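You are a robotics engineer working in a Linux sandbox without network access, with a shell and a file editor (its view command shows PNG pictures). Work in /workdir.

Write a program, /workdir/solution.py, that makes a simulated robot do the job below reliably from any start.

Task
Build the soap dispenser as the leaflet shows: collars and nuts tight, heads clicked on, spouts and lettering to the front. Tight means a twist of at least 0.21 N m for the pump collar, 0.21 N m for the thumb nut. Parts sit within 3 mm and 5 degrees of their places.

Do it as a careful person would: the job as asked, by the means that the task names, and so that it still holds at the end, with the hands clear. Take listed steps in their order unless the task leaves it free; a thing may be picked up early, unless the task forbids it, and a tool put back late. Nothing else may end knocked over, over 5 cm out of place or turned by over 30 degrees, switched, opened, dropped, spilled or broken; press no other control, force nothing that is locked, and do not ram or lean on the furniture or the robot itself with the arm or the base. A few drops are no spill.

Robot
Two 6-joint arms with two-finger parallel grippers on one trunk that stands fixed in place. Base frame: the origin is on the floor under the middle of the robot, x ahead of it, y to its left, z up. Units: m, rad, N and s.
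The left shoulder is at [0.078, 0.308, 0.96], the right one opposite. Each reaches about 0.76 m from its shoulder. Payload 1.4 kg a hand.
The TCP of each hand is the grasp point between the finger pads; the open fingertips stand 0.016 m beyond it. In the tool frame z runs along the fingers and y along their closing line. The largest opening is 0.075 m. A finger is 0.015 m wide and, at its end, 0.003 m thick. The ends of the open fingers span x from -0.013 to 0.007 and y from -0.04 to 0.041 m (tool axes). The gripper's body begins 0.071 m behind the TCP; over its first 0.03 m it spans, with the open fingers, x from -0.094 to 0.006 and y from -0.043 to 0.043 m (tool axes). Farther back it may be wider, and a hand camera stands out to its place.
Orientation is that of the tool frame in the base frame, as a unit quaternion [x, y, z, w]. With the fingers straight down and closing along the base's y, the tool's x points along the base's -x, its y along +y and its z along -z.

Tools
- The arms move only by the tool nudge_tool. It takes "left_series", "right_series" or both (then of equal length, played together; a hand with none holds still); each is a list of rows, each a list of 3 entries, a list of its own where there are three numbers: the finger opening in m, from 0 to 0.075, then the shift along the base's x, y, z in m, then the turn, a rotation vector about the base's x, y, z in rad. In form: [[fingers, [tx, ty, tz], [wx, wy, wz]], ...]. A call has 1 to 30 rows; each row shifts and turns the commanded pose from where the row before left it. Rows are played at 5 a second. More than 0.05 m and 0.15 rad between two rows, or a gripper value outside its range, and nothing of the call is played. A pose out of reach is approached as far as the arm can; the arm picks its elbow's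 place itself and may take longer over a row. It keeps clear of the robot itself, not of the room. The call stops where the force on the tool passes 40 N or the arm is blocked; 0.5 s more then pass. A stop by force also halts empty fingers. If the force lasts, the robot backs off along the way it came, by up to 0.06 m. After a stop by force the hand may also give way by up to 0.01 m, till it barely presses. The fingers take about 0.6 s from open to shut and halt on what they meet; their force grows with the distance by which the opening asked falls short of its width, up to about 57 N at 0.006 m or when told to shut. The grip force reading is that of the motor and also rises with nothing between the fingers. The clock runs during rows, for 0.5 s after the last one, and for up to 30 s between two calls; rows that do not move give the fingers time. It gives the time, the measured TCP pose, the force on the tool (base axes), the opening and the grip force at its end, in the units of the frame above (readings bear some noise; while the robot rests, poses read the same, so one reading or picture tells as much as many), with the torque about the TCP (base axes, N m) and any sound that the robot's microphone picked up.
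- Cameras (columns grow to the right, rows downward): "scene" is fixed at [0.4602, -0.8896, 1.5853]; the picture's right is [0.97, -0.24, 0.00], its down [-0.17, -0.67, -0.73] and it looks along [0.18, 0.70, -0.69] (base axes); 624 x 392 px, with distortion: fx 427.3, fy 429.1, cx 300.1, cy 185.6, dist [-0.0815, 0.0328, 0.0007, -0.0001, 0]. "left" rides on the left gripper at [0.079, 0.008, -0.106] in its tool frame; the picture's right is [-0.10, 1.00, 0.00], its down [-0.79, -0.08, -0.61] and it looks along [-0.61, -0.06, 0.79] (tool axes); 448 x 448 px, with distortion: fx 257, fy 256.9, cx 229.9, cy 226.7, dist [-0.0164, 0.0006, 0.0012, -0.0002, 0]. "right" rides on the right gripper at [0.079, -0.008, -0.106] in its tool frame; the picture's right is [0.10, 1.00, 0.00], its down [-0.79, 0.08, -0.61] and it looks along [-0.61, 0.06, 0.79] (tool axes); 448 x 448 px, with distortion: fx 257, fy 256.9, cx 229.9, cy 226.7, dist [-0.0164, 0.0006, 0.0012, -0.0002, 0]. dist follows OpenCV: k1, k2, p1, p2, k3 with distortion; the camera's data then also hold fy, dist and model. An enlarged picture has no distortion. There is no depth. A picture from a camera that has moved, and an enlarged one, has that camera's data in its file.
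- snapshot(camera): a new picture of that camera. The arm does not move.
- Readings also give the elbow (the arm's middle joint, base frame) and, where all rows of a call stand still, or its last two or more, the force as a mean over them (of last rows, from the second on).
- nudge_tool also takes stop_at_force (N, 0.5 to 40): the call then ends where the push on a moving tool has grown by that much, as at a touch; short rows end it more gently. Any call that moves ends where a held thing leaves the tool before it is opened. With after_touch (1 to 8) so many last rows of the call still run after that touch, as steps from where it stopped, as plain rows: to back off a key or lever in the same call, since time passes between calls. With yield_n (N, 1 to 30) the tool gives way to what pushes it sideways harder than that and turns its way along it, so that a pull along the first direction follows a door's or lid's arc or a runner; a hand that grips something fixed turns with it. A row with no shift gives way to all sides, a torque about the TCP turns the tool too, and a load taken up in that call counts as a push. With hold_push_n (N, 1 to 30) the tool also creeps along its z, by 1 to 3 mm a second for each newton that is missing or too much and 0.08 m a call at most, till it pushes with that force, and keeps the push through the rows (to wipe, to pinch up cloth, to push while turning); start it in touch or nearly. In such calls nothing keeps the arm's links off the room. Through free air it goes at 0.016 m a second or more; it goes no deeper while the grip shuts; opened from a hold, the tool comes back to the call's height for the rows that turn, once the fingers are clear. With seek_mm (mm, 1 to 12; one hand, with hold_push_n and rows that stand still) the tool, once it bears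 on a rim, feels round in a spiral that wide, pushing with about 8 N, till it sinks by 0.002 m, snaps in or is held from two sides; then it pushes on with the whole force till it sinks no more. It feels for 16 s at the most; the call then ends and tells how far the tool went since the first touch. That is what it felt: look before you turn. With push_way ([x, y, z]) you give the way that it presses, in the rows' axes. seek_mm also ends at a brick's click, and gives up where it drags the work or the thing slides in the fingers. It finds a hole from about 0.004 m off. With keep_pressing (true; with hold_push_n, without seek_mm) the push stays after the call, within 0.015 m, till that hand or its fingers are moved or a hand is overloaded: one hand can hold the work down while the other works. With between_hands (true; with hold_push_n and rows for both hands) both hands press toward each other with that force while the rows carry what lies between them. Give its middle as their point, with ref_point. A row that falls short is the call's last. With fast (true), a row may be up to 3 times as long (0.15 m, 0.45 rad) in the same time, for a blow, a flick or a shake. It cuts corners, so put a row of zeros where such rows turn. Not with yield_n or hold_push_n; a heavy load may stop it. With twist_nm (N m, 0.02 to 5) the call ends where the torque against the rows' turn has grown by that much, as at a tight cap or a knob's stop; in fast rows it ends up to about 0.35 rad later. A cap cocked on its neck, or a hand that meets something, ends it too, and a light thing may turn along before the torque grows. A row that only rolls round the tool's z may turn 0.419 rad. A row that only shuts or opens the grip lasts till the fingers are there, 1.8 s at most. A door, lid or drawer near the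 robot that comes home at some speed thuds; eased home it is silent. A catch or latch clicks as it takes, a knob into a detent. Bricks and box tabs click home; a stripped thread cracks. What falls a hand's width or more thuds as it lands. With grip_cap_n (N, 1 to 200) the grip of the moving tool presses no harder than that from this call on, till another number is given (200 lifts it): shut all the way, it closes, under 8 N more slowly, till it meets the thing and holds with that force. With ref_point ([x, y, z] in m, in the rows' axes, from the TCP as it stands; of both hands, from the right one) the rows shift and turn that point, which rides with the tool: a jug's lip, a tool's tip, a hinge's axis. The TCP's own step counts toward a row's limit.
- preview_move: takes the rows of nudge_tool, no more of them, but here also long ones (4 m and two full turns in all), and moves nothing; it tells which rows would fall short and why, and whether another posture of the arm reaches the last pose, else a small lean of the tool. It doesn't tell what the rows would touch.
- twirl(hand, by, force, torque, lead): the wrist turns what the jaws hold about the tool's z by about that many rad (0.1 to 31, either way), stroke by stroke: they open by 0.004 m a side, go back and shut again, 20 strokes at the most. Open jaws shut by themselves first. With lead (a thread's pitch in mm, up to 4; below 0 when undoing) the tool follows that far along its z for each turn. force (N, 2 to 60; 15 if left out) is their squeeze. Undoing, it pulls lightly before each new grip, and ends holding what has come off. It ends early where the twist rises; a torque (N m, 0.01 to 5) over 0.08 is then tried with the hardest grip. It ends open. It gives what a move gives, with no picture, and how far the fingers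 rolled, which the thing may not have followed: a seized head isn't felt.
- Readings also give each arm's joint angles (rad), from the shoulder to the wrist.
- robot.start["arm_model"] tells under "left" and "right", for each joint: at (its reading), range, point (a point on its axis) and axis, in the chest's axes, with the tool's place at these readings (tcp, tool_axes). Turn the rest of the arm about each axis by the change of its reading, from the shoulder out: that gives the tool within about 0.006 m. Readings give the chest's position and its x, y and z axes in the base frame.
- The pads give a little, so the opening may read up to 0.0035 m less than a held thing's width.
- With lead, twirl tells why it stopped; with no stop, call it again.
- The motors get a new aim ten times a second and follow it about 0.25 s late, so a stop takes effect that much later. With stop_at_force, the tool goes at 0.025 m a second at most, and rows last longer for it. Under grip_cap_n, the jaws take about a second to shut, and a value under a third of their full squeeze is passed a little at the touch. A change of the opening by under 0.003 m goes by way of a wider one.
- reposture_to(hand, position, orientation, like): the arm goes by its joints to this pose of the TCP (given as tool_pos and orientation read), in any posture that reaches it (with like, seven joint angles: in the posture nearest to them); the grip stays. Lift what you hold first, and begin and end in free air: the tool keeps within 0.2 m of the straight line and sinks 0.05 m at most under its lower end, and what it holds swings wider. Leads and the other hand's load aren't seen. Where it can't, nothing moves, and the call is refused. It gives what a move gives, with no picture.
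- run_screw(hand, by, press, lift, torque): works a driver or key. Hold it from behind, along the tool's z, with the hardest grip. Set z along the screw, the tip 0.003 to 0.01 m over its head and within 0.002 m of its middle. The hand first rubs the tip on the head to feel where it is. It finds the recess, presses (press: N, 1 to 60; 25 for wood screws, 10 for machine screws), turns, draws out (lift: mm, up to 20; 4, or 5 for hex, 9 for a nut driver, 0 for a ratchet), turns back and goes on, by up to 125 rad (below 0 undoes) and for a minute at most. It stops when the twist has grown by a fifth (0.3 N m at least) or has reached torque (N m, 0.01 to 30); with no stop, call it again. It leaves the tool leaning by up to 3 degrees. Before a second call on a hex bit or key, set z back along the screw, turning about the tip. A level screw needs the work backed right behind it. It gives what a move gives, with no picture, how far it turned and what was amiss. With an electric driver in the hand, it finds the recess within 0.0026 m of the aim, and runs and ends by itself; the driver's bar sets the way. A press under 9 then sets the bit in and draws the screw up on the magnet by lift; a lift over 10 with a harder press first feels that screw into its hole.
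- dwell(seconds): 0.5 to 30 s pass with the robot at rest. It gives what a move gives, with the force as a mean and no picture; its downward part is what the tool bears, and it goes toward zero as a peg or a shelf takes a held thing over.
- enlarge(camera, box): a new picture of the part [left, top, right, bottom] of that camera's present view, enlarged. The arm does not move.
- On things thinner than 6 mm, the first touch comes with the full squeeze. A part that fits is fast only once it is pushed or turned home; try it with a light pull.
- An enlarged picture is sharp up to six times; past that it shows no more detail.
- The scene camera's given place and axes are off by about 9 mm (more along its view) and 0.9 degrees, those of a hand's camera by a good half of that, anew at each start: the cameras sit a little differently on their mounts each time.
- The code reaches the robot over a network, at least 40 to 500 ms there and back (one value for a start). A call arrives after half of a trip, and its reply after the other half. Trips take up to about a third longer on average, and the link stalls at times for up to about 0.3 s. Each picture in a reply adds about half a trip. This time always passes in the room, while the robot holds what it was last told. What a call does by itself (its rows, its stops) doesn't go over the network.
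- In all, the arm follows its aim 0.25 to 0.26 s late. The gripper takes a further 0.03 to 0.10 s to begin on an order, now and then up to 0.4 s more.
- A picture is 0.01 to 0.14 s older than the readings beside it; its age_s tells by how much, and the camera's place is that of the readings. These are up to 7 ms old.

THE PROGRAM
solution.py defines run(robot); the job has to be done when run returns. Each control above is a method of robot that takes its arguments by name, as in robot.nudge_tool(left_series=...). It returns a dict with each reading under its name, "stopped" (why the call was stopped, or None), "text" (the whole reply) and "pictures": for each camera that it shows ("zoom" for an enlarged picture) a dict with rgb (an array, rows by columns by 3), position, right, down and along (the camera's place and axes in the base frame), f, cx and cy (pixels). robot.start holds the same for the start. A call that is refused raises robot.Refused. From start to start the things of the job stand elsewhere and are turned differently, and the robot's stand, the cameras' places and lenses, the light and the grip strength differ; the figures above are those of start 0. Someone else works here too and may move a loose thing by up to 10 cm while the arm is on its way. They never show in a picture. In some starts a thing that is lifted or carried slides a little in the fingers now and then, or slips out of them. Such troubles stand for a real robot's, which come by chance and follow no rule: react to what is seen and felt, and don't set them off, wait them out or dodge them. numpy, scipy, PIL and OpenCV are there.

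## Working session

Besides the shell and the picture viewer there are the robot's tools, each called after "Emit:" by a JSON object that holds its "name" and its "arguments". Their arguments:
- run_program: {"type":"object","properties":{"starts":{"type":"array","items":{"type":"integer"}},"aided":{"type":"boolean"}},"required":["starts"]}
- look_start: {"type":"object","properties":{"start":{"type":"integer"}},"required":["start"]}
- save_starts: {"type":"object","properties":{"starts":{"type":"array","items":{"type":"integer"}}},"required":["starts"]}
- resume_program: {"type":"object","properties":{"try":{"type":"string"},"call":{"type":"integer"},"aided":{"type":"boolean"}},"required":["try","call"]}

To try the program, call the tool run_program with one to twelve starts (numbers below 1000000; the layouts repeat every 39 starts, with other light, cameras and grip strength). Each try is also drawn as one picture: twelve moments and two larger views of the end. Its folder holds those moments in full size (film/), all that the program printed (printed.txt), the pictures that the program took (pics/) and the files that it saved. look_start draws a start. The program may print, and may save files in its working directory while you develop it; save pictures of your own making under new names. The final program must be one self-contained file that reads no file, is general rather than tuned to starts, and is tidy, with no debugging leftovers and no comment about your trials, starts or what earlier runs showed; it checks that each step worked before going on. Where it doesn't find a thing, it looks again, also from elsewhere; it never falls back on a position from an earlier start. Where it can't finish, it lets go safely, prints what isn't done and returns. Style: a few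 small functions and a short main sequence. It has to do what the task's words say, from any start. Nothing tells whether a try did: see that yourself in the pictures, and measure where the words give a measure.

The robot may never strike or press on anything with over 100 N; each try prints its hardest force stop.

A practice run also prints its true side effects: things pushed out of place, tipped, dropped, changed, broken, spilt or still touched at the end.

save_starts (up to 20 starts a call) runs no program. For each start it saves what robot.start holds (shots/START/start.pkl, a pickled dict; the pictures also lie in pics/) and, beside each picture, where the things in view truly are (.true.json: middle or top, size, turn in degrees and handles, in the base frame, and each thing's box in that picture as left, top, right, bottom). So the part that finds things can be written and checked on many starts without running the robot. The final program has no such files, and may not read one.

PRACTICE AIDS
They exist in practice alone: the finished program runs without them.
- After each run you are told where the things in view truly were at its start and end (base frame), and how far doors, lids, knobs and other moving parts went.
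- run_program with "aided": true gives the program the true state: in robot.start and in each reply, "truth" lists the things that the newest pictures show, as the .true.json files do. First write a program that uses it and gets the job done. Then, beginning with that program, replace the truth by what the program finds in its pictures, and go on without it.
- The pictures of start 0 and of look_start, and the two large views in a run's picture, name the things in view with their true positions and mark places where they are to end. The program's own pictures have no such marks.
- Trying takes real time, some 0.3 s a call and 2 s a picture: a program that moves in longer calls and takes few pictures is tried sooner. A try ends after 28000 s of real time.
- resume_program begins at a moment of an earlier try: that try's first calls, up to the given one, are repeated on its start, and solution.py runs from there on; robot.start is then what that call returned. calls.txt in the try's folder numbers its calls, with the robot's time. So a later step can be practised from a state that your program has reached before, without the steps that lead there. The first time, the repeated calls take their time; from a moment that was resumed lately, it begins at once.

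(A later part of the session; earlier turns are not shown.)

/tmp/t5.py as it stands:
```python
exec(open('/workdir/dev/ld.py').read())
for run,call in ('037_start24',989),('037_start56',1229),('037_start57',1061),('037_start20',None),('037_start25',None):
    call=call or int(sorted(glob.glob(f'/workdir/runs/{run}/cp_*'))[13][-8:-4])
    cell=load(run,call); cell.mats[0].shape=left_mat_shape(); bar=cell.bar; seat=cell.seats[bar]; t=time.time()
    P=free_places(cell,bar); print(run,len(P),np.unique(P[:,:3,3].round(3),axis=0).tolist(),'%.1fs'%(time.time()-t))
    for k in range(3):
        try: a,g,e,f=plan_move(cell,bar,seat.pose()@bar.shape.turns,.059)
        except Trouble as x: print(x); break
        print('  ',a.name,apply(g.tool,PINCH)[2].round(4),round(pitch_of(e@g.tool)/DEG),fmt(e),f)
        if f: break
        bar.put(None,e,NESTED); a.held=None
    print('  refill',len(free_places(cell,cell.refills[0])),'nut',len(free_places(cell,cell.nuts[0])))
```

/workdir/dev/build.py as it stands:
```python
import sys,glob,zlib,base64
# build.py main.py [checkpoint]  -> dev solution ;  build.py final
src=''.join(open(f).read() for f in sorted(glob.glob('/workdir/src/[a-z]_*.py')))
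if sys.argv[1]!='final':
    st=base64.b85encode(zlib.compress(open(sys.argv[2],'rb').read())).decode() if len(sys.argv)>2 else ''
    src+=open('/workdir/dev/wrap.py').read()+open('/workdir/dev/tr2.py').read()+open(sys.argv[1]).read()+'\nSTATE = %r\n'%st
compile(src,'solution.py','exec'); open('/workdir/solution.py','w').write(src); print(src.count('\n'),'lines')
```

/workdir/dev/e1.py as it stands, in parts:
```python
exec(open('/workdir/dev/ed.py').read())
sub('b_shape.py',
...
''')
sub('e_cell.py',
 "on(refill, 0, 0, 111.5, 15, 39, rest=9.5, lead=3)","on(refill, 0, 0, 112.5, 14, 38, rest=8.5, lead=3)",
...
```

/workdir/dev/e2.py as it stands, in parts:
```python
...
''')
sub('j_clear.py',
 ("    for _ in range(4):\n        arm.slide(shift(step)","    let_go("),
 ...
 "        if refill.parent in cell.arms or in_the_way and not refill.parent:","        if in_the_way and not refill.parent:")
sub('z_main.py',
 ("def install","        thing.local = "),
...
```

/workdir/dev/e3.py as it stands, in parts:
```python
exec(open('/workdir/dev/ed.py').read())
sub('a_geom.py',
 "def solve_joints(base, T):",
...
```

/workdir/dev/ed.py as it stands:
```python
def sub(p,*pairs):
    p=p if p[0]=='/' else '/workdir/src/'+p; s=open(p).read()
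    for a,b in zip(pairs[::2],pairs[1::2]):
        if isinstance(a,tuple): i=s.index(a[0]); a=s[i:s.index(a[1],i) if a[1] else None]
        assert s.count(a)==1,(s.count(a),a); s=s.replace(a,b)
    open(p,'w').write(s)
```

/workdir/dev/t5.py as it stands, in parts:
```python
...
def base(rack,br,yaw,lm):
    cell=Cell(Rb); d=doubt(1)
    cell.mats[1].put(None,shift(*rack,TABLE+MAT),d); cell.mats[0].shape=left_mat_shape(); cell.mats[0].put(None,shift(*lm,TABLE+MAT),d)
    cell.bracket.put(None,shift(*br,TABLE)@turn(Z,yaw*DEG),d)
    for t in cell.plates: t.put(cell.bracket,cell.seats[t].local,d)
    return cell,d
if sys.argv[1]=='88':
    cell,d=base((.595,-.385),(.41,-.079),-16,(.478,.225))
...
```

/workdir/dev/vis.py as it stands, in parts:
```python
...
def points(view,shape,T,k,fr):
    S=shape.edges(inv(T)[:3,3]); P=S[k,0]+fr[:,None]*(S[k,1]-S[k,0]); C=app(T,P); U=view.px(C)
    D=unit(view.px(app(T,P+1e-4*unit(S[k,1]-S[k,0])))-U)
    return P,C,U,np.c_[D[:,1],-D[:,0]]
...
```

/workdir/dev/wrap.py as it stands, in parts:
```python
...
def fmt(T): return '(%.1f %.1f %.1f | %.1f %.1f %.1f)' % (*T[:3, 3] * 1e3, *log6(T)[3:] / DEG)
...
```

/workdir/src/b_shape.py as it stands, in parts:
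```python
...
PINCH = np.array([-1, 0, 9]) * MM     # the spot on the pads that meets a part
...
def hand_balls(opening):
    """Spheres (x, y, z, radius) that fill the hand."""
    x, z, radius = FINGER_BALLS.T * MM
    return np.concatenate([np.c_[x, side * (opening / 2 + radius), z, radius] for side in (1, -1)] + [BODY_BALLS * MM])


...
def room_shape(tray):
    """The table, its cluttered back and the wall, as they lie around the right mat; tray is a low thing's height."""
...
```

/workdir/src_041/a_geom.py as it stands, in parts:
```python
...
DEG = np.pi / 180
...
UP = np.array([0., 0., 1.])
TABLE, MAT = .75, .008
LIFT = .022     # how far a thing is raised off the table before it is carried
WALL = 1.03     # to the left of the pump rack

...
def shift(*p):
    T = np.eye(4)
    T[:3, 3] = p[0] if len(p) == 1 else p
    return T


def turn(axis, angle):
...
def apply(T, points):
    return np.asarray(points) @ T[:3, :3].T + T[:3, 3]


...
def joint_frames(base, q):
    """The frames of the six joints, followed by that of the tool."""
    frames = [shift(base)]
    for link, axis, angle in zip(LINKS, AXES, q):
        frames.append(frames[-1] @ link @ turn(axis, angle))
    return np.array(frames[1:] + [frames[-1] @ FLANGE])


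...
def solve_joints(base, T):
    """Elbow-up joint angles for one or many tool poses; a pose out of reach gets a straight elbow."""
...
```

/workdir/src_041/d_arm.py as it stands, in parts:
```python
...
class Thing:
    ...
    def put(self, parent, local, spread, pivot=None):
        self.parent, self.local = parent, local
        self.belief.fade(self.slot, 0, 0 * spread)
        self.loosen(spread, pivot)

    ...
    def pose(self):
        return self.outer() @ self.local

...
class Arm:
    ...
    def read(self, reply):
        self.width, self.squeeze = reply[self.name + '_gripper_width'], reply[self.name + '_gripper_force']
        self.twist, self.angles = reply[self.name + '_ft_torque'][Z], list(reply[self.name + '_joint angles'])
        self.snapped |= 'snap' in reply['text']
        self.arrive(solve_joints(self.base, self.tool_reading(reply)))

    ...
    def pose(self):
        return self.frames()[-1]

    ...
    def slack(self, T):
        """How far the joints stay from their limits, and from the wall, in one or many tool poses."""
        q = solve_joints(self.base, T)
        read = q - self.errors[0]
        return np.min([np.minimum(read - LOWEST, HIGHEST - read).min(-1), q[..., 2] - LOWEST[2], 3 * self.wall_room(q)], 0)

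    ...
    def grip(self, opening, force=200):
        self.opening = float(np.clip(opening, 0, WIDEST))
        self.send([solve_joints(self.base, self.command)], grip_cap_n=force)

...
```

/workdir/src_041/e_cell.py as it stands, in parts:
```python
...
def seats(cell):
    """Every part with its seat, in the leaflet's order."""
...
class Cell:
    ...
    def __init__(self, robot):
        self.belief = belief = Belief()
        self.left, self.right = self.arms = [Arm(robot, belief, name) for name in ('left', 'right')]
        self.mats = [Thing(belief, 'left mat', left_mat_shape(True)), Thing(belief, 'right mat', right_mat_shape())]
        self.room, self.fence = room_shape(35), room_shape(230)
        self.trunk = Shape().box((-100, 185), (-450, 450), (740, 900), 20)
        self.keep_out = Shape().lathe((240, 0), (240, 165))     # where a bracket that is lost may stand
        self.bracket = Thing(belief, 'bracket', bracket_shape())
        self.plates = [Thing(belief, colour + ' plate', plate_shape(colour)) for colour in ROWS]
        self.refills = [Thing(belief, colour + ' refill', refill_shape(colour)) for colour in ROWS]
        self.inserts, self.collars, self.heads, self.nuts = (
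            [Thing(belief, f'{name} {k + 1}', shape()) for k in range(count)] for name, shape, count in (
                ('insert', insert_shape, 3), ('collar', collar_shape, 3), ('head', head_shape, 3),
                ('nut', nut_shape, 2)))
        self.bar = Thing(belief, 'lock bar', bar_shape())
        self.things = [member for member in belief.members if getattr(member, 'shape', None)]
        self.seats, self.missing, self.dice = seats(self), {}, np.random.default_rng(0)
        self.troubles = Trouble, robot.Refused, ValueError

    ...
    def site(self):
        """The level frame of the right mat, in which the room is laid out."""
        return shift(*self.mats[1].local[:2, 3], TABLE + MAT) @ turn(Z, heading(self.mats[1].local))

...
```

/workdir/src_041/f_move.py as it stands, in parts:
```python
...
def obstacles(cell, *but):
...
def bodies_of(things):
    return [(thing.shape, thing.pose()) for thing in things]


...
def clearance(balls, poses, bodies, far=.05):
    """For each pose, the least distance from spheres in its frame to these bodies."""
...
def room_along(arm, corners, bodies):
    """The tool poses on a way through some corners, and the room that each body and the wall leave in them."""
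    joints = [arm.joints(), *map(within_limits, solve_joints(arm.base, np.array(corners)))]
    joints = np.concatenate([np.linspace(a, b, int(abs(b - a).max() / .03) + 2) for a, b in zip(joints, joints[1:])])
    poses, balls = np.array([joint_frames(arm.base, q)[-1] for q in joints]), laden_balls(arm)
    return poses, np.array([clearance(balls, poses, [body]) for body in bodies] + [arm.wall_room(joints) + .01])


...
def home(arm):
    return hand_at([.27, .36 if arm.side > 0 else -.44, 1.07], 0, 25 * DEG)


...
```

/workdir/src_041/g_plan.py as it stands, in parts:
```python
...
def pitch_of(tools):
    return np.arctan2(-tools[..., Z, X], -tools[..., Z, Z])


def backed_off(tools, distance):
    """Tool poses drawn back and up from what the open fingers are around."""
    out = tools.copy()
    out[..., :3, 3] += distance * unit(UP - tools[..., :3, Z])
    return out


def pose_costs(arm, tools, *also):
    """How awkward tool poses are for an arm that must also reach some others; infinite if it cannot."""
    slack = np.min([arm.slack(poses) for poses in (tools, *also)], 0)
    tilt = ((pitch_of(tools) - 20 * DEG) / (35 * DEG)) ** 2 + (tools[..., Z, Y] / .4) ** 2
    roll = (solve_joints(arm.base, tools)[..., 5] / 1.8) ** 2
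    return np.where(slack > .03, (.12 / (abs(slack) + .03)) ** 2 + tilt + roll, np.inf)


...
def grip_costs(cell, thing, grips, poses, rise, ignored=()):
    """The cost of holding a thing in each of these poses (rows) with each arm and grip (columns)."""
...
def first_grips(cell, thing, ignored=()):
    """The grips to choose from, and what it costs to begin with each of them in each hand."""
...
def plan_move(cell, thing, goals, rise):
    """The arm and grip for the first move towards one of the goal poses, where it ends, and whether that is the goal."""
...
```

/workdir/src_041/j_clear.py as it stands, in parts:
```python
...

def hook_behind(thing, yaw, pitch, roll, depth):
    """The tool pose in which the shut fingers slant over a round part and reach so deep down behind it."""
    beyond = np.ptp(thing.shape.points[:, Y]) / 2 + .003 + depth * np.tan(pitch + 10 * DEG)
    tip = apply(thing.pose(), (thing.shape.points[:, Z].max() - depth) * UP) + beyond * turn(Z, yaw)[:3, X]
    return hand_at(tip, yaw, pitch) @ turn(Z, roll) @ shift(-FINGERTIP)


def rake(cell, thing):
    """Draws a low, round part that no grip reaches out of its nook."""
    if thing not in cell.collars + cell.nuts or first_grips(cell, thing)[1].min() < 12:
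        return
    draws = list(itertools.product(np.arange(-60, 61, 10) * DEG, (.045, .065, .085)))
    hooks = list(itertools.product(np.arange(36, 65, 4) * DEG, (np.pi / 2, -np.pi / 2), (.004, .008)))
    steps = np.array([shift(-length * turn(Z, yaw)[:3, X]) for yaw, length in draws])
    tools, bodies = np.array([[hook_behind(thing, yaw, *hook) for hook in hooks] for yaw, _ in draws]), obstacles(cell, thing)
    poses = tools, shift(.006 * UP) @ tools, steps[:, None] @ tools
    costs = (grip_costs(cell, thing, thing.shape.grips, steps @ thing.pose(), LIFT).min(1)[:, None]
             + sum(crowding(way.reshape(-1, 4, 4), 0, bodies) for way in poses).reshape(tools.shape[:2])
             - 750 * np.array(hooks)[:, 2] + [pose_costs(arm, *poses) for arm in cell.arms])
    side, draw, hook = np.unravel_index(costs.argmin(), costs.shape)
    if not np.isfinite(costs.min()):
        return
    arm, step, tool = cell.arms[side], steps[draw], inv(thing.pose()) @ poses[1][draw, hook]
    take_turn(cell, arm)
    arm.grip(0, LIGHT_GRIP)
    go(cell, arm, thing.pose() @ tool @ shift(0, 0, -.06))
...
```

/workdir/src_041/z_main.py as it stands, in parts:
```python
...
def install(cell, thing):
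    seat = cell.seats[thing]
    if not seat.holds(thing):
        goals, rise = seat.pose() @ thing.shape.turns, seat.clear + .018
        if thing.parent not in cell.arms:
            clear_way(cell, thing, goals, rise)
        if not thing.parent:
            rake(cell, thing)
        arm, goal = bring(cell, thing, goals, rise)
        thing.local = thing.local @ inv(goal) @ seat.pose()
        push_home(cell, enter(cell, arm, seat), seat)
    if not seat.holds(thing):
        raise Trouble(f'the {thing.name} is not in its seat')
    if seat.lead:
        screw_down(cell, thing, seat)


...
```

View /workdir/dev/s87.png

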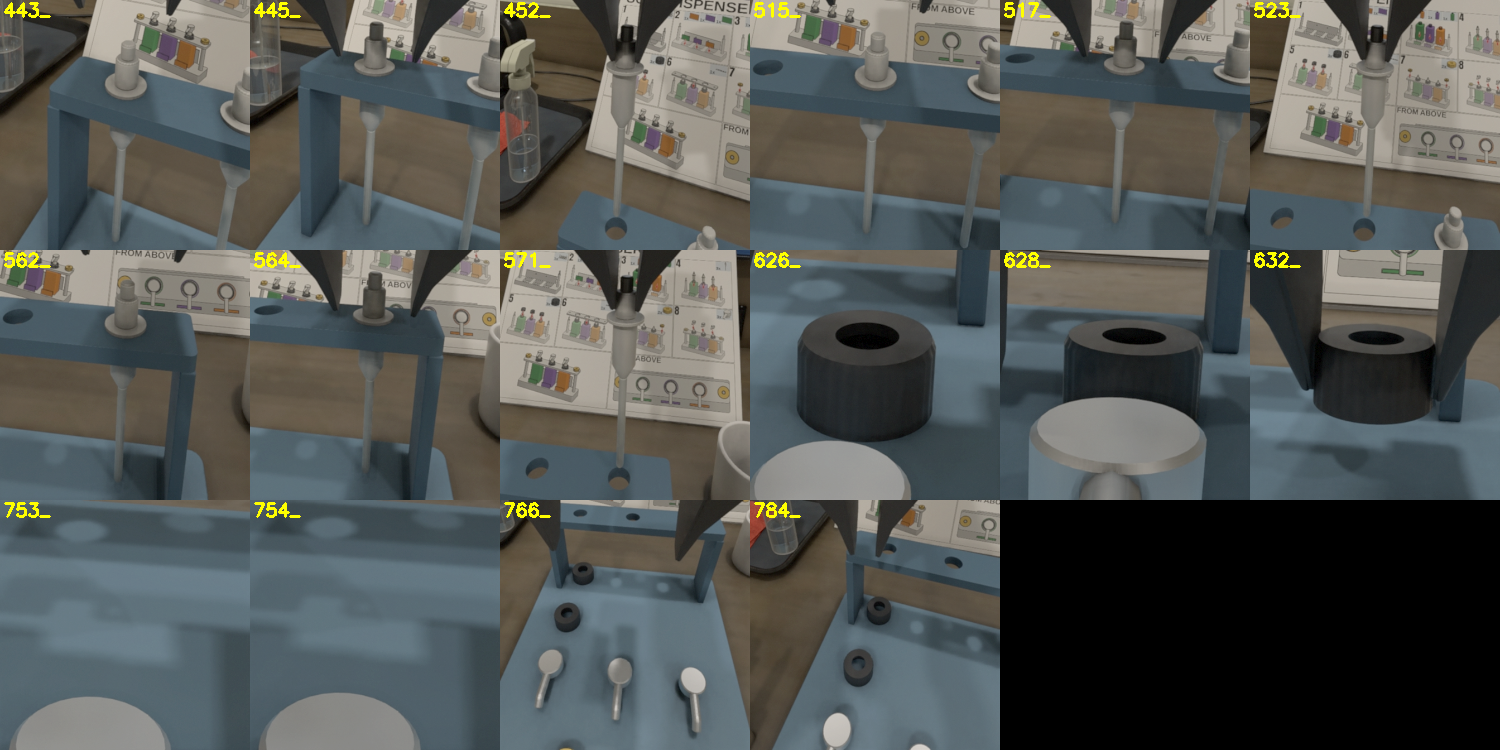

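```bash
cd /workdir; sed -n '764,785p' runs/041_start87/calls.txt | tr '\n' ';'; ls runs/041_start87/pics | grep "^7[6-8]" | grep -v json | tr '\n' ' '; sed -n '/^def laden_balls/,/^def vantage/p' src/f_move.py; cat >> dev/t5.py <<'E'
E
cat > dev/t6.py <<'E'
import sys; sys.argv=['','x']
exec(open('/workdir/dev/t5.py').read().split("if sys.argv[1]")[0])
cell,d=base((.545,-.285),(.401,0),-2,(.428,.325))
for t in cell.refills+cell.inserts+cell.collars[:1]: t.put(cell.seats[t].parent,cell.seats[t].local,d)
for t,y in zip(cell.heads,(-.215,-.285,-.355)): t.put(None,shift(.42,y,TABLE+MAT),d)
for t,y in zip(cell.nuts,(-.25,-.32)): t.put(None,shift(.352,y,TABLE+MAT),d)
cell.collars[2].put(None,shift(.478,-.215,TABLE+MAT),d)
th=cell.collars[1]; th.put(None,shift(.549,-.221,TABLE+MAT),d)
take_turn=lambda *a:0
Arm.grip=lambda s,*a:setattr(s,'opening',0)
def go(cell,arm,T):
    print(arm.name,fmt(T),T[:3,:3].round(2),solve_joints(arm.base,T).round(2),arm.slack(T))
    for s in 0,.03,.06: print([round(float(clearance(hand_balls(0),(T@shift(0,0,s))[None],[b])[0])*1e3) for b in obstacles(cell,th)])
    B=hand_balls(0); P=apply(T,B[:,:3]); print((P-B[:,3:]).min(0),(P+B[:,3:]).max(0)); print([f[:3,3].round(3).tolist() for f in joint_frames(arm.base,solve_joints(arm.base,T))]); sys.exit()
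np.set_printoptions(precision=3); rake(cell,th)
E
timeout 40 python3 dev/t6.py
```

```text
764 1048.2 s nudge_tool;765 1049.2 s nudge_tool;766 1050.1 s nudge_tool;767 1051.1 s nudge_tool;768 1052.1 s nudge_tool;769 1052.2 s enlarge;770 1052.5 s enlarge;771 1053.7 s nudge_tool;772 1054.7 s nudge_tool;773 1057.7 s nudge_tool;774 1059.9 s nudge_tool;775 1060.0 s enlarge;776 1063.9 s nudge_tool;777 1067.7 s nudge_tool;778 1067.8 s enlarge;779 1069.7 s nudge_tool;780 1069.8 s enlarge;781 1071.2 s nudge_tool;782 1072.2 s nudge_tool;783 1073.2 s nudge_tool;784 1076.0 s nudge_tool;785 1076.1 s enlarge;763_zoom.png 766_zoom.png 781_zoom.png 784_zoom.png 786_zoom.png 788_zoom.png def laden_balls(arm):
    load = [as_balls(apply(arm.held.local, arm.held.shape.cloud))] if arm.held else []
    return np.concatenate([hand_balls(arm.width), hand_balls(max(arm.width, arm.opening)), *load])


def raised(arm, T, height):
    """A pose within reach that is like T, but at least so high."""
    outward = unit((T[:3, 3] - arm.base) * [1, 1, 0])
    lift = UP * max(height - T[Z, 3], 0)
    options = np.array([nudged(T, np.r_[lift - .06 * k * outward * DEG * 6, np.cross(outward, UP) * k * 3 * DEG])
                        for k in range(16)])
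    return options[np.minimum(arm.slack(options), .03).argmax()]


def room_along(arm, corners, bodies):
    """The tool poses on a way through some corners, and the room that each body and the wall leave in them."""
    joints = [arm.joints(), *map(within_limits, solve_joints(arm.base, np.array(corners)))]
    joints = np.concatenate([np.linspace(a, b, int(abs(b - a).max() / .03) + 2) for a, b in zip(joints, joints[1:])])
    poses, balls = np.array([joint_frames(arm.base, q)[-1] for q in joints]), laden_balls(arm)
    return poses, np.array([clearance(balls, poses, [body]) for body in bodies] + [arm.wall_room(joints) + .01])


def rate_way(arm, corners, bodies):
    """The length of a way through tool poses, and a cost for flying close or low."""
    (poses, room), balls = room_along(arm, corners, bodies), laden_balls(arm)
    steps = np.diff(poses[:, :3, 3], axis=0)
    along = np.r_[0, np.cumsum(np.linalg.norm(steps, axis=1))]
    wanted = np.minimum(np.minimum(room[:, :1] - .002 + .2 * along, room[:, -1:] - .002 + .2 * (along[-1] - along)), .028)
    lack = np.maximum(wanted - room, 0) * np.where(room < .006, 2, 1 - np.clip(room, 0, .03) / .04)
    low = (poses[1:, Z, :3] @ balls[:, :3].T - balls[:, 3]).min(1) + poses[1:, Z, 3] < TABLE + .135
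    return along[-1], 60 * lack.max(1).sum() + 3 * max(np.linalg.norm(steps[low, :2], axis=1).sum() - .05, 0)


def strikes(cell, arm, corners):
    room = room_along(arm, corners, obstacles(cell, arm.held)[1:] + cell.other(arm).bodies(10))[1]
    return (room.min(1) < np.minimum(room[:, [0, -1]].min(1), 0) - .002).any()


def ways_to(cell, arm, target):
    """Ways in order of simplicity, each with the risk at which the search may end after it."""
    yield [target], .02
    for height in np.arange(.85, 1.11, .05):
        start, end = (raised(arm, T, height) for T in (arm.pose(), target))
        yield [start, end, target], .05 + .5 * (height - .85)
    for count in range(60):
        height = cell.dice.uniform(.9, 1.1)
        vias = [nudged(raised(arm, T, height), cell.dice.normal(0, doubt(40, 0, 8, 12))) for T in (arm.pose(), target)]
        vias = [vias[0], home(arm), vias[1]] if count % 3 == 0 else vias
        if (arm.slack(np.array(vias)) > 0).all():
            yield [*vias, target], .5 + count / 40


def go(cell, arm, target, steady=True):
    """Takes the hand to a pose by a short way that keeps clear of everything."""
    bodies, ways = surroundings(cell, arm), []
    for corners, bearable in ways_to(cell, arm, target):
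        length, risk = rate_way(arm, corners, bodies)
        ways.append((length + risk, risk, corners))
        if min(ways, key=lambda way: way[0])[1] < bearable:
            break
    for _, _, corners in sorted(ways, key=lambda way: way[0]):
        if not strikes(cell, arm, corners):
            return arm.sweep(corners, steady, hold=3 * steady)
    raise Trouble(f'the {arm.name} hand has no free way')


def home(arm):
    return hand_at([.27, .36 if arm.side > 0 else -.44, 1.07], 0, 25 * DEG)


def take_turn(cell, arm):
    """Sends the other arm home before this one works."""
    other = cell.other(arm)
    if np.linalg.norm(gap(other.pose(), home(other))[:3]) > .06:
        go(cell, other, home(other), steady=False)


def vantage(cell, arm, point, distance, yaw=0., pitch=15., room=.035, drawback=lambda eye: 0):
right (530.5 -232.8 806.3 | 65.6 113.7 71.0) [[-0.5   0.38  0.78]
 [ 0.87  0.22  0.45]
 [-0.    0.9  -0.44]] [-0.13  0.77  0.64 -2.43  0.57 -1.25] 0.6419315838342294
[50, 49, 50, -11, 50, 50, 50, 50, 50, 50, 50, 50, 50, 50, 50, 41, 50, 34, 49, 50, 50]
[50, 32, 50, -11, 46, 50, 50, 50, 50, 50, 50, 50, 50, 50, 50, 35, 41, 39, 50, 50, 50]
[50, 9, 50, 2, 45, 50, 50, 50, 50, 50, 50, 50, 50, 50, 50, 27, 35, 50, 49, 50, 50]
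[ 0.337 -0.412  0.797] [ 0.544 -0.186  0.945]
[[0.06, -0.3, 0.96], [0.08, -0.302, 0.96], [0.262, -0.325, 1.15], [0.36, -0.338, 0.918], [0.423, -0.346, 0.879], [0.423, -0.346, 0.879], [0.531, -0.233, 0.806]]
```

```bash
cd /workdir; sed -n '/    def held/,/^    def [a-z]*(self, p/p' src/b_shape.py | head -24; cat > dev/t7.py <<'E'
import sys; sys.argv=['','x']
exec(open('/workdir/dev/t5.py').read().split("if sys.argv[1]")[0])
cell,d=base((.595,-.385),(.41,-.079),-16,(.478,.225))
cell.refills[0].put(None,shift(.54,.186,TABLE+MAT),d); cell.refills[1].put(None,shift(.7,.342,TABLE),d); th=cell.refills[2]
for yaw in 0,180:
    T=turn(Z,yaw*DEG)@th.shape.rests[1]; c=apply(T,np.array([0,0,.062])); th.put(None,shift(.722-c[0],.069-c[1],TABLE)@T,d); out=[]
    for g in th.shape.grips:
        T=th.pose()@g.tool; c=float(pose_costs(cell.left,T,shift(LIFT*UP)@T,backed_off(T,.06)))
        if np.isfinite(c) and abs(T[Z,Y])<.5:
            cl=[round(float(clearance(hand_balls(g.width+.012),T[None],[b])[0])*1e3) for b in [(room_shape(h),cell.site()) for h in (35,20,14,0)]+bodies_of([cell.refills[0]])]
            out.append((round(c,1),g.width,round(apply(g.tool,PINCH)[2]*1e3),round(pitch_of(T)/DEG),round((apply(T,PINCH)[2]-TABLE)*1e3),cl))
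    print(yaw); [print(o) for o in sorted(out)[:12]]
E
timeout 40 python3 dev/t7.py
```

```text
    def held(self, point, width, yaws, pitches, *traits, shallow=0, **named):
        """Adds grips that pinch the thing about this point, or a little short of it."""
        for yaw, pitch in itertools.product(yaws, pitches):
            tool = hand_at(np.array(point) * MM, yaw * DEG, pitch * DEG) @ shift(-PINCH - shallow * MM * UP)
            balls = hand_balls(width * MM + .006)
            if (self.distance(apply(tool, balls[:, :3])) > balls[:, 3]).all():
                self.grips.append(Grip(tool, width * MM, *traits, **named))
        return self

    def distance(self, points):
0
(0.6, 0.048, 7, 42, 26, [-20, -11, -5, 9, 50])
(0.7, 0.048, 7, 48, 26, [-20, -12, -6, 8, 50])
(0.7, 0.048, 21, 48, 26, [-21, -12, -6, 8, 50])
(1.0, 0.048, 6, 54, 25, [-20, -12, -6, 5, 50])
(1.0, 0.048, 20, 54, 25, [-22, -12, -6, 5, 50])
(1.0, 0.048, 30, 54, 21, [-22, -15, -10, 1, 50])
(1.3, 0.048, 6, 60, 25, [-20, -13, -12, -12, 50])
(1.3, 0.048, 20, 60, 25, [-23, -13, -12, -12, 50])
(1.3, 0.048, 56, 54, 25, [-22, -12, -6, 5, 50])
(1.4, 0.048, 56, 60, 25, [-23, -13, -12, -12, 50])
(1.8, 0.048, 6, 66, 24, [-28, -28, -28, -28, 50])
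(1.8, 0.048, 20, 66, 24, [-28, -28, -28, -28, 50])
180
(0.8, 0.048, 101, 48, 26, [-21, -12, -6, 8, 50])
(0.9, 0.023, 119, 40, 21, [-20, -11, -5, 8, 45])
(1.0, 0.023, 119, 40, 21, [-21, -15, -10, 4, 50])
(1.0, 0.023, 119, 55, 21, [-21, -15, -10, -2, 50])
(1.0, 0.048, 88, 54, 21, [-22, -15, -10, 1, 50])
(1.0, 0.048, 102, 54, 25, [-22, -12, -6, 5, 50])
(1.3, 0.048, 68, 54, 25, [-22, -12, -6, 5, 50])
(1.3, 0.048, 102, 60, 25, [-23, -13, -12, -12, 50])
(1.4, 0.048, 68, 60, 25, [-23, -13, -12, -12, 50])
(1.5, 0.023, 119, 55, 21, [-19, -14, -11, -2, 50])
(1.5, 0.023, 119, 55, 21, [-19, -11, -5, -2, 28])
(1.8, 0.048, 62, 66, 21, [-31, -31, -31, -31, 50])
```

```bash
cd /workdir; python3 - <<'E'
exec(open('/workdir/dev/ed.py').read())
sub('j_clear.py',
'''    poses = tools, shift(.006 * UP) @ tools, steps[:, None] @ tools
    costs = (grip_costs(cell, thing, thing.shape.grips, steps @ thing.pose(), LIFT).min(1)[:, None]
''','''    poses = tools, *(shift(.006 * UP) @ tools @ shift(-back * UP) for back in (0, .03, .06)), steps[:, None] @ tools
    costs = (grip_costs(cell, thing, thing.shape.grips, steps @ thing.pose(), LIFT).min(1).clip(0, 30)[:, None]
''',
'''def hook_behind(''','''def weigh_tray(cell, thing):
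    """Lets the fingers go low by the tray, whose place is known only roughly, for a part that has no other grip."""
    cell.room = room_shape(TRAY)
    if not thing.parent and np.isinf(first_grips(cell, thing)[1].min()):
        cell.room = room_shape(0)


def hook_behind(''')
sub('e_cell.py','room_shape(35)','room_shape(TRAY)')
sub('a_geom.py','WALL = 1.03 ',"TRAY = 35       # mm; the height that is kept clear over the tray\nWALL = 1.03 ")
sub('z_main.py','''        if thing.parent not in cell.arms:
            clear_way''','''        weigh_tray(cell, thing)
        if thing.parent not in cell.arms:
            clear_way''')
E
cat > dev/t7.py <<'E'
import sys,time; sys.argv=['','x']
exec(open('/workdir/dev/t5.py').read().split("if sys.argv[1]")[0])
cell,d=base((.595,-.385),(.41,-.079),-16,(.403,.225))
cell.refills[0].put(None,shift(.54,.186,TABLE+MAT),d); cell.refills[1].put(None,shift(.7,.342,TABLE),d); th=cell.refills[2]
for yaw in 0,180:
    T=turn(Z,yaw*DEG)@th.shape.rests[1]; c=apply(T,np.array([0,0,.062])); th.put(None,shift(.722-c[0],.069-c[1],TABLE)@T,d)
    t=time.time(); weigh_tray(cell,th); print(time.time()-t)
    r=plan_move(cell,th,cell.seats[th].pose()@th.shape.turns,.04); print(r[0].name,r[1].width,r[1].cost,r[3],fmt(r[2]))
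weigh_tray(cell,cell.refills[1]); print(cell.room.points[:,2][16:24].max()); weigh_tray(cell,cell.plates[1])
E
sed -i 's/for s in 0,.03,.06: print/print(sys._getframe(1).f_locals["step"][:3,3], sys._getframe(1).f_locals["costs"].min()); S=sys._getframe(1).f_locals["step"]@T@shift(0,0,.06); print("end",[round(float(clearance(hand_balls(0),np.array([S,backed_off(S,.02),backed_off(S,.04)]),[b]).min())*1e3) for b in obstacles(cell,th)])\n    for s in 0,.015,.03,.045,.06: print/' dev/t6.py
sed 's/^cell.collars\[2\].put.*//' dev/t6.py > dev/t8.py
(timeout 60 python3 dev/t7.py >/tmp/a0 2>&1 & (timeout 60 python3 dev/t6.py; timeout 60 python3 dev/t8.py) >/tmp/a1 2>&1; wait); cat /tmp/a0 /tmp/a1
```

```text
0.031713008880615234
left 0.048 2.5 False (347.5 514.9 771.1 | 31.3 86.0 -31.3)
0.03156018257141113
left 0.048 2.5 False (395.0 475.0 750.0 | 0.0 0.0 100.0)
-0.0095
right (515.3 -209.8 819.5 | 105.6 73.9 39.3) [[ 0.34  0.53  0.78]
 [ 0.94 -0.19 -0.28]
 [-0.    0.83 -0.56]] [ 0.3   0.54  0.81 -2.22 -0.52 -1.97] 0.04813298241253938
[-0.042  0.015 -0.   ] 16.34803775557639
end [50, 27, 50, 13, 15, 50, 50, 50, 50, 50, 8, 50, 50, 15, 50, 14, 12, 14, 50, 44, 50]
[50, 50, 50, 13, 27, 50, 50, 50, 50, 50, 18, 50, 50, 28, 50, 43, 45, 47, 50, 50, 50]
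[50, 50, 50, 13, 38, 50, 50, 50, 50, 50, 27, 50, 50, 41, 50, 40, 37, 37, 50, 50, 50]
[50, 43, 50, 14, 42, 50, 50, 50, 50, 50, 39, 50, 50, 50, 50, 36, 32, 29, 50, 50, 50]
[50, 34, 50, 13, 48, 50, 50, 50, 50, 50, 50, 50, 50, 50, 50, 26, 32, 22, 50, 50, 50]
[50, 23, 50, 8, 44, 50, 50, 50, 50, 50, 50, 50, 50, 50, 50, 17, 33, 20, 50, 50, 50]
[ 0.285 -0.286  0.809] [ 0.531 -0.073  0.985]
[[0.06, -0.3, 0.96], [0.079, -0.294, 0.96], [0.209, -0.254, 1.186], [0.317, -0.221, 0.96], [0.371, -0.204, 0.912], [0.371, -0.204, 0.912], [0.515, -0.21, 0.819]]
right (515.3 -209.8 819.5 | 105.6 73.9 39.3) [[ 0.34  0.53  0.78]
 [ 0.94 -0.19 -0.28]
 [-0.    0.83 -0.56]] [ 0.3   0.54  0.81 -2.22 -0.52 -1.97] 0.04813298241253938
[-0.042  0.015 -0.   ] 14.794014954777753
end [50, 27, 50, 13, 15, 50, 50, 50, 50, 50, 8, 50, 50, 15, 50, 12, 14, 50, 44, 50]
[50, 50, 50, 13, 27, 50, 50, 50, 50, 50, 18, 50, 50, 28, 50, 45, 47, 50, 50, 50]
[50, 50, 50, 13, 38, 50, 50, 50, 50, 50, 27, 50, 50, 41, 50, 37, 37, 50, 50, 50]
[50, 43, 50, 14, 42, 50, 50, 50, 50, 50, 39, 50, 50, 50, 50, 32, 29, 50, 50, 50]
[50, 34, 50, 13, 48, 50, 50, 50, 50, 50, 50, 50, 50, 50, 50, 32, 22, 50, 50, 50]
[50, 23, 50, 8, 44, 50, 50, 50, 50, 50, 50, 50, 50, 50, 50, 33, 20, 50, 50, 50]
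[ 0.285 -0.286  0.809] [ 0.531 -0.073  0.985]
[[0.06, -0.3, 0.96], [0.079, -0.294, 0.96], [0.209, -0.254, 1.186], [0.317, -0.221, 0.96], [0.371, -0.204, 0.912], [0.371, -0.204, 0.912], [0.515, -0.21, 0.819]]
```

```bash
cd /workdir; python3 - <<'E'
s=open('dev/t6.py').read()
s=s.replace("def go(cell,arm,T):\n","real_go=go\ndef go(cell,arm,T):\n    for a in cell.arms: a.command=home(a); a.q=solve_joints(a.base,a.command)\n    arm.width=0\n    Arm.sweep=lambda a,c,*x,**k:print('way',[fmt(t) for t in c],room_along(a,c,obstacles(cell))[1].min(1).round(3))\n    real_go(cell,arm,T); sys.exit()\n")
open('dev/t8.py','w').write(s)
E
timeout 60 python3 dev/t8.py; python3 dev/build.py dev/m7.py; timeout 60 python3 dev/mock.py 2 2>&1 | tail -4; tail -2 dev/mock2/log.txt | cut -c1-150; grep -c "Traceback" dev/mock2/log.txt; python3 dev/build.py final
```

```text
way ['(515.3 -209.8 819.5 | 105.6 73.9 39.3)'] [0.05  0.05  0.05  0.011 0.027 0.05  0.05  0.05  0.05  0.05  0.018 0.05  0.05  0.028 0.05  0.035 0.043 0.045 0.047 0.05  0.05  0.05    inf]
2525 lines
 459.6 c329 check_bracket 
 467.3 c332  fit r bracket OK sc 0.36 tint 0.98 n 1117 sur 0.0 moved (-0.28 -0.02 -0.15 | -0.04 0.01 0.00) truth [-0.9  0.4 -0.2] tilt 0 0.2s
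0
2358 lines
```

```bash
cd /workdir; grep "FAILED\|CHECKPOINT\|MOCK" dev/mock2/log.txt | tail -14 | cut -c1-150; cp -r src src_042; cp solution.py solution_042.py; diff solution_041.py solution.py; python3 -c "import solution"
```

```text
 120.0 c73 CHECKPOINT survey
 142.6 c87 MOCK released refill orange (105.3 386.6 -28.8 | -3.5 2.6 -94.9) world (560.6 295.5 721.2 | -3.5 2.8 -99.9)
 146.5 c90 CHECKPOINT make_room
 182.2 c116 FAILED orange plate : the orange plate has come down beside its seat
 227.0 c150 FAILED orange plate : the orange plate has come down beside its seat
 269.6 c181 FAILED orange plate : the orange plate has come down beside its seat
 305.9 c207 MOCK released plate orange (-34.9 -64.3 4.5 | 0.8 -6.2 -0.3) world (381.6 -141.5 754.5 | 0.6 -6.3 -5.3)
 305.9 c207 MOCK HIT {'bracket': np.float64(-0.005519357826215673)}
 314.0 c213 CHECKPOINT orange plate
 353.6 c244 FAILED purple plate : the purple plate has come down beside its seat
 388.4 c271 FAILED purple plate : the purple plate has come down beside its seat
 422.5 c297 FAILED purple plate : the purple plate has come down beside its seat
 456.6 c323 FAILED purple plate : the purple plate has come down beside its seat
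23a24
> TRAY = 35       # mm; the height that is kept clear over the tray
1137c1138
<         self.room, self.fence = room_shape(35), room_shape(230)
---
>         self.room, self.fence = room_shape(TRAY), room_shape(230)
2176a2178,2184
> def weigh_tray(cell, thing):
>     """Lets the fingers go low by the tray, whose place is known only roughly, for a part that has no other grip."""
>     cell.room = room_shape(TRAY)
>     if not thing.parent and np.isinf(first_grips(cell, thing)[1].min()):
>         cell.room = room_shape(0)
> 
> 
2192,2193c2200,2201
<     poses = tools, shift(.006 * UP) @ tools, steps[:, None] @ tools
<     costs = (grip_costs(cell, thing, thing.shape.grips, steps @ thing.pose(), LIFT).min(1)[:, None]
---
>     poses = tools, *(shift(.006 * UP) @ tools @ shift(-back * UP) for back in (0, .03, .06)), steps[:, None] @ tools
>     costs = (grip_costs(cell, thing, thing.shape.grips, steps @ thing.pose(), LIFT).min(1).clip(0, 30)[:, None]
2242a2251
>         weigh_tray(cell, thing)
```

Emit:
{"name": "run_program", "arguments": {"starts": [126,127,94,97,119,120], "aided": false}}

```text
start 126: the program ran to its end; ended at 2547 s after 1412 calls; force stops 0; side effects: none; picture: runs/042_start126/film.png
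truly, at the start (base frame, m): dispenser bracket middle [0.422, -0.02, 0.818], turned 27.0 degrees; shampoo plate middle [0.428, 0.325, 0.773], turned -90.0 degrees; shampoo refill middle [0.544, 0.291, 0.82], turned -52.0 degrees; pump insert middle [0.545, -0.223, 0.831], turned -90.0 degrees; conditioner plate middle [0.428, 0.235, 0.773], turned -90.0 degrees; conditioner refill middle [0.385, 0.512, 0.812], turned 12.0 degrees; pump insert middle [0.545, -0.285, 0.831], turned -90.0 degrees; body wash plate middle [0.428, 0.415, 0.773], turned -90.0 degrees; body wash refill middle [0.649, 0.197, 0.812], turned 156.0 degrees; pump insert middle [0.545, -0.347, 0.831], turned -90.0 degrees; lock bar middle [0.353, 0.325, 0.77], turned -90.0 degrees; pump collar middle [0.478, -0.215, 0.766], turned -90.0 degrees; pump head middle [0.407, -0.215, 0.768], turned -90.0 degrees; pump collar middle [0.478, -0.285, 0.766], turned -90.0 degrees; pump head middle [0.407, -0.285, 0.768], turned -90.0 degrees; pump collar middle [0.478, -0.355, 0.766], turned -90.0 degrees
truly, at the end (base frame, m): dispenser bracket middle [0.39, -0.008, 0.818], turned -95.0 degrees; shampoo plate middle [0.367, 0.062, 0.78], turned -95.0 degrees; shampoo refill middle [0.401, 0.059, 0.817], turned -95.0 degrees; conditioner plate middle [0.362, -0.006, 0.78], turned -95.0 degrees; conditioner refill middle [0.396, -0.009, 0.817], turned -95.0 degrees; pump insert middle [0.396, -0.008, 0.836], turned -54.0 degrees; body wash plate middle [0.356, -0.074, 0.78], turned -94.0 degrees; body wash refill middle [0.391, -0.076, 0.817], turned 85.0 degrees; pump insert middle [0.391, -0.076, 0.836], turned -66.0 degrees; lock bar middle [0.395, -0.009, 0.868], turned 85.0 degrees; pump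 collar middle [0.391, -0.076, 0.875], turned -79.0 degrees; pump head middle [0.378, -0.075, 0.907], turned -95.0 degrees; pump collar middle [0.396, -0.009, 0.875], turned -65.0 degrees; pump head middle [0.383, -0.007, 0.907], turned -95.0 degrees; pump collar middle [0.401, 0.059, 0.875], turned -63.0 degrees; pump head middle [0.388, 0.06, 0.907], turned -96.0 degrees

start 127: the program ran to its end; ended at 2042 s after 1426 calls; force stops 0; side effects: none; picture: runs/042_start127/film.png
truly, at the start (base frame, m): dispenser bracket middle [0.404, -0.077, 0.818], turned -106.0 degrees; shampoo plate middle [0.478, 0.225, 0.773], turned -90.0 degrees; shampoo refill middle [0.54, 0.186, 0.82], turned 48.0 degrees; pump insert middle [0.595, -0.323, 0.831], turned -90.0 degrees; conditioner plate middle [0.478, 0.135, 0.773], turned -90.0 degrees; conditioner refill middle [0.7, 0.342, 0.812], turned -32.0 degrees; pump insert middle [0.595, -0.385, 0.831], turned -90.0 degrees; body wash plate middle [0.478, 0.315, 0.773], turned -90.0 degrees; body wash refill middle [0.652, 0.243, 0.812], turned 165.0 degrees; pump insert middle [0.595, -0.447, 0.831], turned -90.0 degrees; lock bar middle [0.403, 0.225, 0.77], turned -90.0 degrees; pump collar middle [0.528, -0.315, 0.766], turned -90.0 degrees; pump head middle [0.457, -0.315, 0.768], turned -90.0 degrees; pump collar middle [0.528, -0.385, 0.766], turned -90.0 degrees; pump head middle [0.457, -0.385, 0.768], turned -90.0 degrees; pump collar middle [0.528, -0.455, 0.766], turned -90.0 degrees
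truly, at the end (base frame, m): dispenser bracket middle [0.404, -0.077, 0.818], turned -106.0 degrees; shampoo refill middle [0.429, -0.013, 0.817], turned 73.0 degrees; pump insert middle [0.411, -0.078, 0.836], turned -62.0 degrees; conditioner plate middle [0.378, -0.07, 0.78], turned -106.0 degrees; conditioner refill middle [0.41, -0.079, 0.817], turned -107.0 degrees; body wash plate middle [0.359, -0.135, 0.78], turned -106.0 degrees; body wash refill middle [0.392, -0.144, 0.817], turned 74.0 degrees; pump insert middle [0.392, -0.144, 0.836], turned -46.0 degrees; lock bar middle [0.41, -0.078, 0.868], turned -106.0 degrees; pump collar middle [0.41, -0.079, 0.875], turned -70.0 degrees; pump head middle [0.379, -0.14, 0.907], turned -107.0 degrees; pump collar middle [0.429, -0.013, 0.875], turned -71.0 degrees; pump head middle [0.398, -0.075, 0.907], turned -106.0 degrees; pump collar middle [0.392, -0.144, 0.875], turned -79.0 degrees; pump head middle [0.417, -0.01, 0.907], turned -107.0 degrees; thumb nut middle [0.376, -0.198, 0.879], turned -88.0 degrees

start 94: the program ran to its end; ended at 724 s after 558 calls; force stops 0; side effects: none; picture: runs/042_start94/film.png
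truly, at the start (base frame, m): dispenser bracket middle [0.446, -0.145, 0.818], turned -76.0 degrees; shampoo plate middle [0.517, 0.188, 0.773], turned -88.0 degrees; shampoo refill middle [0.726, 0.131, 0.812], turned 38.0 degrees; pump insert middle [0.645, -0.373, 0.831], turned -90.0 degrees; conditioner plate middle [0.52, 0.098, 0.773], turned -88.0 degrees; conditioner refill middle [0.571, 0.243, 0.82], turned -141.0 degrees; pump insert middle [0.645, -0.435, 0.831], turned -90.0 degrees; body wash plate middle [0.514, 0.278, 0.773], turned -88.0 degrees; body wash refill middle [0.718, 0.264, 0.812], turned -142.0 degrees; pump insert middle [0.645, -0.497, 0.831], turned -90.0 degrees; lock bar middle [0.442, 0.186, 0.77], turned -88.0 degrees; pump collar middle [0.578, -0.365, 0.766], turned -90.0 degrees; pump head middle [0.507, -0.365, 0.768], turned -90.0 degrees; pump collar middle [0.578, -0.435, 0.766], turned -90.0 degrees; pump head middle [0.507, -0.435, 0.768], turned -90.0 degrees; pump collar middle [0.578, -0.505, 0.766], turned -90.0 degrees
truly, at the end (base frame, m): dispenser bracket middle [0.446, -0.145, 0.818], turned -76.0 degrees; shampoo plate middle [0.517, 0.188, 0.773], turned -88.0 degrees; shampoo refill middle [0.726, 0.131, 0.812], turned 38.0 degrees; pump insert middle [0.645, -0.373, 0.831], turned -90.0 degrees; conditioner plate middle [0.52, 0.098, 0.773], turned -88.0 degrees; conditioner refill middle [0.571, 0.242, 0.82], turned -141.0 degrees; pump insert middle [0.645, -0.435, 0.831], turned -90.0 degrees; body wash plate middle [0.515, 0.271, 0.779], turned -87.0 degrees; body wash refill middle [0.718, 0.264, 0.812], turned -142.0 degrees; pump insert middle [0.645, -0.497, 0.831], turned -90.0 degrees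; lock bar middle [0.442, 0.186, 0.77], turned -88.0 degrees; pump collar middle [0.578, -0.365, 0.766], turned -90.0 degrees; pump head middle [0.507, -0.365, 0.768], turned -90.0 degrees; pump collar middle [0.578, -0.435, 0.766], turned -90.0 degrees; pump head middle [0.507, -0.435, 0.768], turned -90.0 degrees; pump collar middle [0.578, -0.505, 0.766], turned -90.0 degrees
Stopped, as the orange plate has come down beside its seat. Not done: orange plate, purple plate, green plate, orange refill, purple refill, green refill, insert 1, insert 2, insert 3, collar 1, collar 2, collar 3, lock bar, nut 1, nut 2, head 1, head 2, head 3

start 97: the program ran to its end; ended at 2267 s after 1541 calls; force stops 0; side effects: none; picture: runs/042_start97/film.png
truly, at the start (base frame, m): dispenser bracket middle [0.478, -0.043, 0.818], turned 30.0 degrees; shampoo plate middle [0.509, 0.331, 0.773], turned -96.0 degrees; shampoo refill middle [0.557, 0.56, 0.771], turned -179.0 degrees; pump insert middle [0.595, -0.223, 0.831], turned -90.0 degrees; conditioner plate middle [0.499, 0.242, 0.773], turned -96.0 degrees; conditioner refill middle [0.685, 0.279, 0.812], turned 152.0 degrees; pump insert middle [0.595, -0.285, 0.831], turned -90.0 degrees; body wash plate middle [0.518, 0.421, 0.773], turned -96.0 degrees; body wash refill middle [0.715, 0.434, 0.774], turned -128.0 degrees; pump insert middle [0.595, -0.347, 0.831], turned -90.0 degrees; lock bar middle [0.434, 0.339, 0.77], turned -96.0 degrees; pump collar middle [0.528, -0.215, 0.766], turned -90.0 degrees; pump head middle [0.457, -0.215, 0.768], turned -90.0 degrees; pump collar middle [0.528, -0.285, 0.766], turned -90.0 degrees; pump head middle [0.457, -0.285, 0.768], turned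 -90.0 degrees; pump collar middle [0.528, -0.355, 0.766], turned -90.0 degrees
truly, at the end (base frame, m): dispenser bracket middle [0.416, -0.016, 0.818], turned -80.0 degrees; shampoo plate middle [0.377, 0.046, 0.78], turned -80.0 degrees; shampoo refill middle [0.41, 0.052, 0.817], turned 100.0 degrees; conditioner plate middle [0.388, -0.021, 0.78], turned -80.0 degrees; conditioner refill middle [0.422, -0.015, 0.817], turned 99.0 degrees; pump insert middle [0.422, -0.015, 0.836], turned -54.0 degrees; body wash plate middle [0.401, -0.089, 0.78], turned -78.0 degrees; body wash refill middle [0.434, -0.082, 0.817], turned 99.0 degrees; pump insert middle [0.434, -0.082, 0.836], turned -66.0 degrees; lock bar middle [0.421, -0.015, 0.868], turned 100.0 degrees; pump collar middle [0.434, -0.082, 0.875], turned -86.0 degrees; pump head middle [0.409, -0.018, 0.907], turned -80.0 degrees; pump collar middle [0.422, -0.015, 0.875], turned -66.0 degrees; pump head middle [0.421, -0.084, 0.907], turned -80.0 degrees; pump collar middle [0.41, 0.052, 0.875], turned -65.0 degrees; pump head middle [0.398, 0.051, 0.907], turned -80.0 degrees

start 119: the program ran to its end; ended at 3192 s after 1974 calls; force stops 0; side effects: none; picture: runs/042_start119/film.png
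truly, at the start (base frame, m): dispenser bracket middle [0.416, -0.08, 0.818], turned -95.0 degrees; shampoo plate middle [0.378, 0.225, 0.773], turned -90.0 degrees; shampoo refill middle [0.568, 0.161, 0.771], turned -42.0 degrees; pump insert middle [0.495, -0.323, 0.831], turned -90.0 degrees; conditioner plate middle [0.378, 0.135, 0.773], turned -90.0 degrees; conditioner refill middle [0.495, 0.424, 0.812], turned -135.0 degrees; pump insert middle [0.495, -0.385, 0.831], turned -90.0 degrees; body wash plate middle [0.378, 0.315, 0.773], turned -90.0 degrees; body wash refill middle [0.326, 0.03, 0.812], turned 98.0 degrees; pump insert middle [0.495, -0.447, 0.831], turned -90.0 degrees; lock bar middle [0.303, 0.225, 0.77], turned -90.0 degrees; pump collar middle [0.428, -0.315, 0.766], turned -90.0 degrees; pump head middle [0.357, -0.315, 0.768], turned -90.0 degrees; pump collar middle [0.428, -0.385, 0.766], turned -90.0 degrees; pump head middle [0.357, -0.385, 0.768], turned -90.0 degrees; pump collar middle [0.428, -0.455, 0.766], turned -90.0 degrees
truly, at the end (base frame, m): dispenser bracket middle [0.416, -0.08, 0.818], turned -95.0 degrees; shampoo plate middle [0.394, -0.011, 0.78], turned -95.0 degrees; shampoo refill middle [0.428, -0.013, 0.817], turned -96.0 degrees; conditioner plate middle [0.388, -0.077, 0.78], turned -95.0 degrees; conditioner refill middle [0.422, -0.08, 0.817], turned 85.0 degrees; body wash plate middle [0.383, -0.146, 0.78], turned -95.0 degrees; body wash refill middle [0.417, -0.148, 0.817], turned 84.0 degrees; pump insert middle [0.417, -0.148, 0.836], turned -51.0 degrees; lock bar middle [0.421, -0.08, 0.868], turned -95.0 degrees; pump collar middle [0.417, -0.148, 0.875], turned -85.0 degrees; pump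 head middle [0.415, -0.012, 0.907], turned -96.0 degrees; pump collar middle [0.422, -0.08, 0.875], turned -101.0 degrees; pump head middle [0.362, -0.411, 0.767], turned 28.0 degrees; pump collar middle [0.428, -0.013, 0.875], turned -92.0 degrees; thumb nut middle [0.412, -0.204, 0.879], turned -44.0 degrees; thumb nut middle [0.432, 0.043, 0.879], turned -30.0 degrees

start 120: the program ran to its end; ended at 2616 s after 1641 calls; force stops 0; side effects: none; picture: runs/042_start120/film.png
truly, at the start (base frame, m): dispenser bracket middle [0.511, -0.041, 0.818], turned -118.0 degrees; shampoo plate middle [0.484, 0.282, 0.773], turned -86.0 degrees; shampoo refill middle [0.599, 0.517, 0.771], turned 150.0 degrees; pump insert middle [0.595, -0.273, 0.831], turned -90.0 degrees; conditioner plate middle [0.49, 0.192, 0.773], turned -86.0 degrees; conditioner refill middle [0.68, 0.386, 0.774], turned -171.0 degrees; pump insert middle [0.595, -0.335, 0.831], turned -90.0 degrees; body wash plate middle [0.478, 0.372, 0.773], turned -86.0 degrees; body wash refill middle [0.536, 0.21, 0.82], turned 123.0 degrees; pump insert middle [0.595, -0.397, 0.831], turned -90.0 degrees; lock bar middle [0.41, 0.277, 0.77], turned -86.0 degrees; pump collar middle [0.528, -0.265, 0.766], turned -90.0 degrees; pump head middle [0.457, -0.265, 0.768], turned -90.0 degrees; pump collar middle [0.528, -0.335, 0.766], turned -90.0 degrees; pump head middle [0.457, -0.335, 0.768], turned -90.0 degrees; pump collar middle [0.528, -0.405, 0.766], turned -90.0 degrees
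truly, at the end (base frame, m): dispenser bracket middle [0.402, -0.013, 0.818], turned -93.0 degrees; shampoo plate middle [0.379, 0.056, 0.78], turned -93.0 degrees; shampoo refill middle [0.413, 0.055, 0.817], turned 87.0 degrees; pump insert middle [0.413, 0.055, 0.836], turned -49.0 degrees; conditioner refill middle [0.408, -0.014, 0.817], turned 86.0 degrees; pump insert middle [0.408, -0.014, 0.836], turned -53.0 degrees; body wash plate middle [0.37, -0.08, 0.78], turned -93.0 degrees; body wash refill middle [0.404, -0.081, 0.817], turned 86.0 degrees; pump insert middle [0.404, -0.081, 0.836], turned -48.0 degrees; lock bar middle [0.408, -0.013, 0.868], turned -94.0 degrees; pump collar middle [0.404, -0.081, 0.875], turned -73.0 degrees; pump head middle [0.391, -0.08, 0.907], turned -93.0 degrees; pump collar middle [0.408, -0.014, 0.875], turned -64.0 degrees; pump head middle [0.4, 0.056, 0.907], turned -94.0 degrees; pump collar middle [0.413, 0.055, 0.875], turned -76.0 degrees; pump head middle [0.395, -0.013, 0.907], turned -94.0 degrees
```

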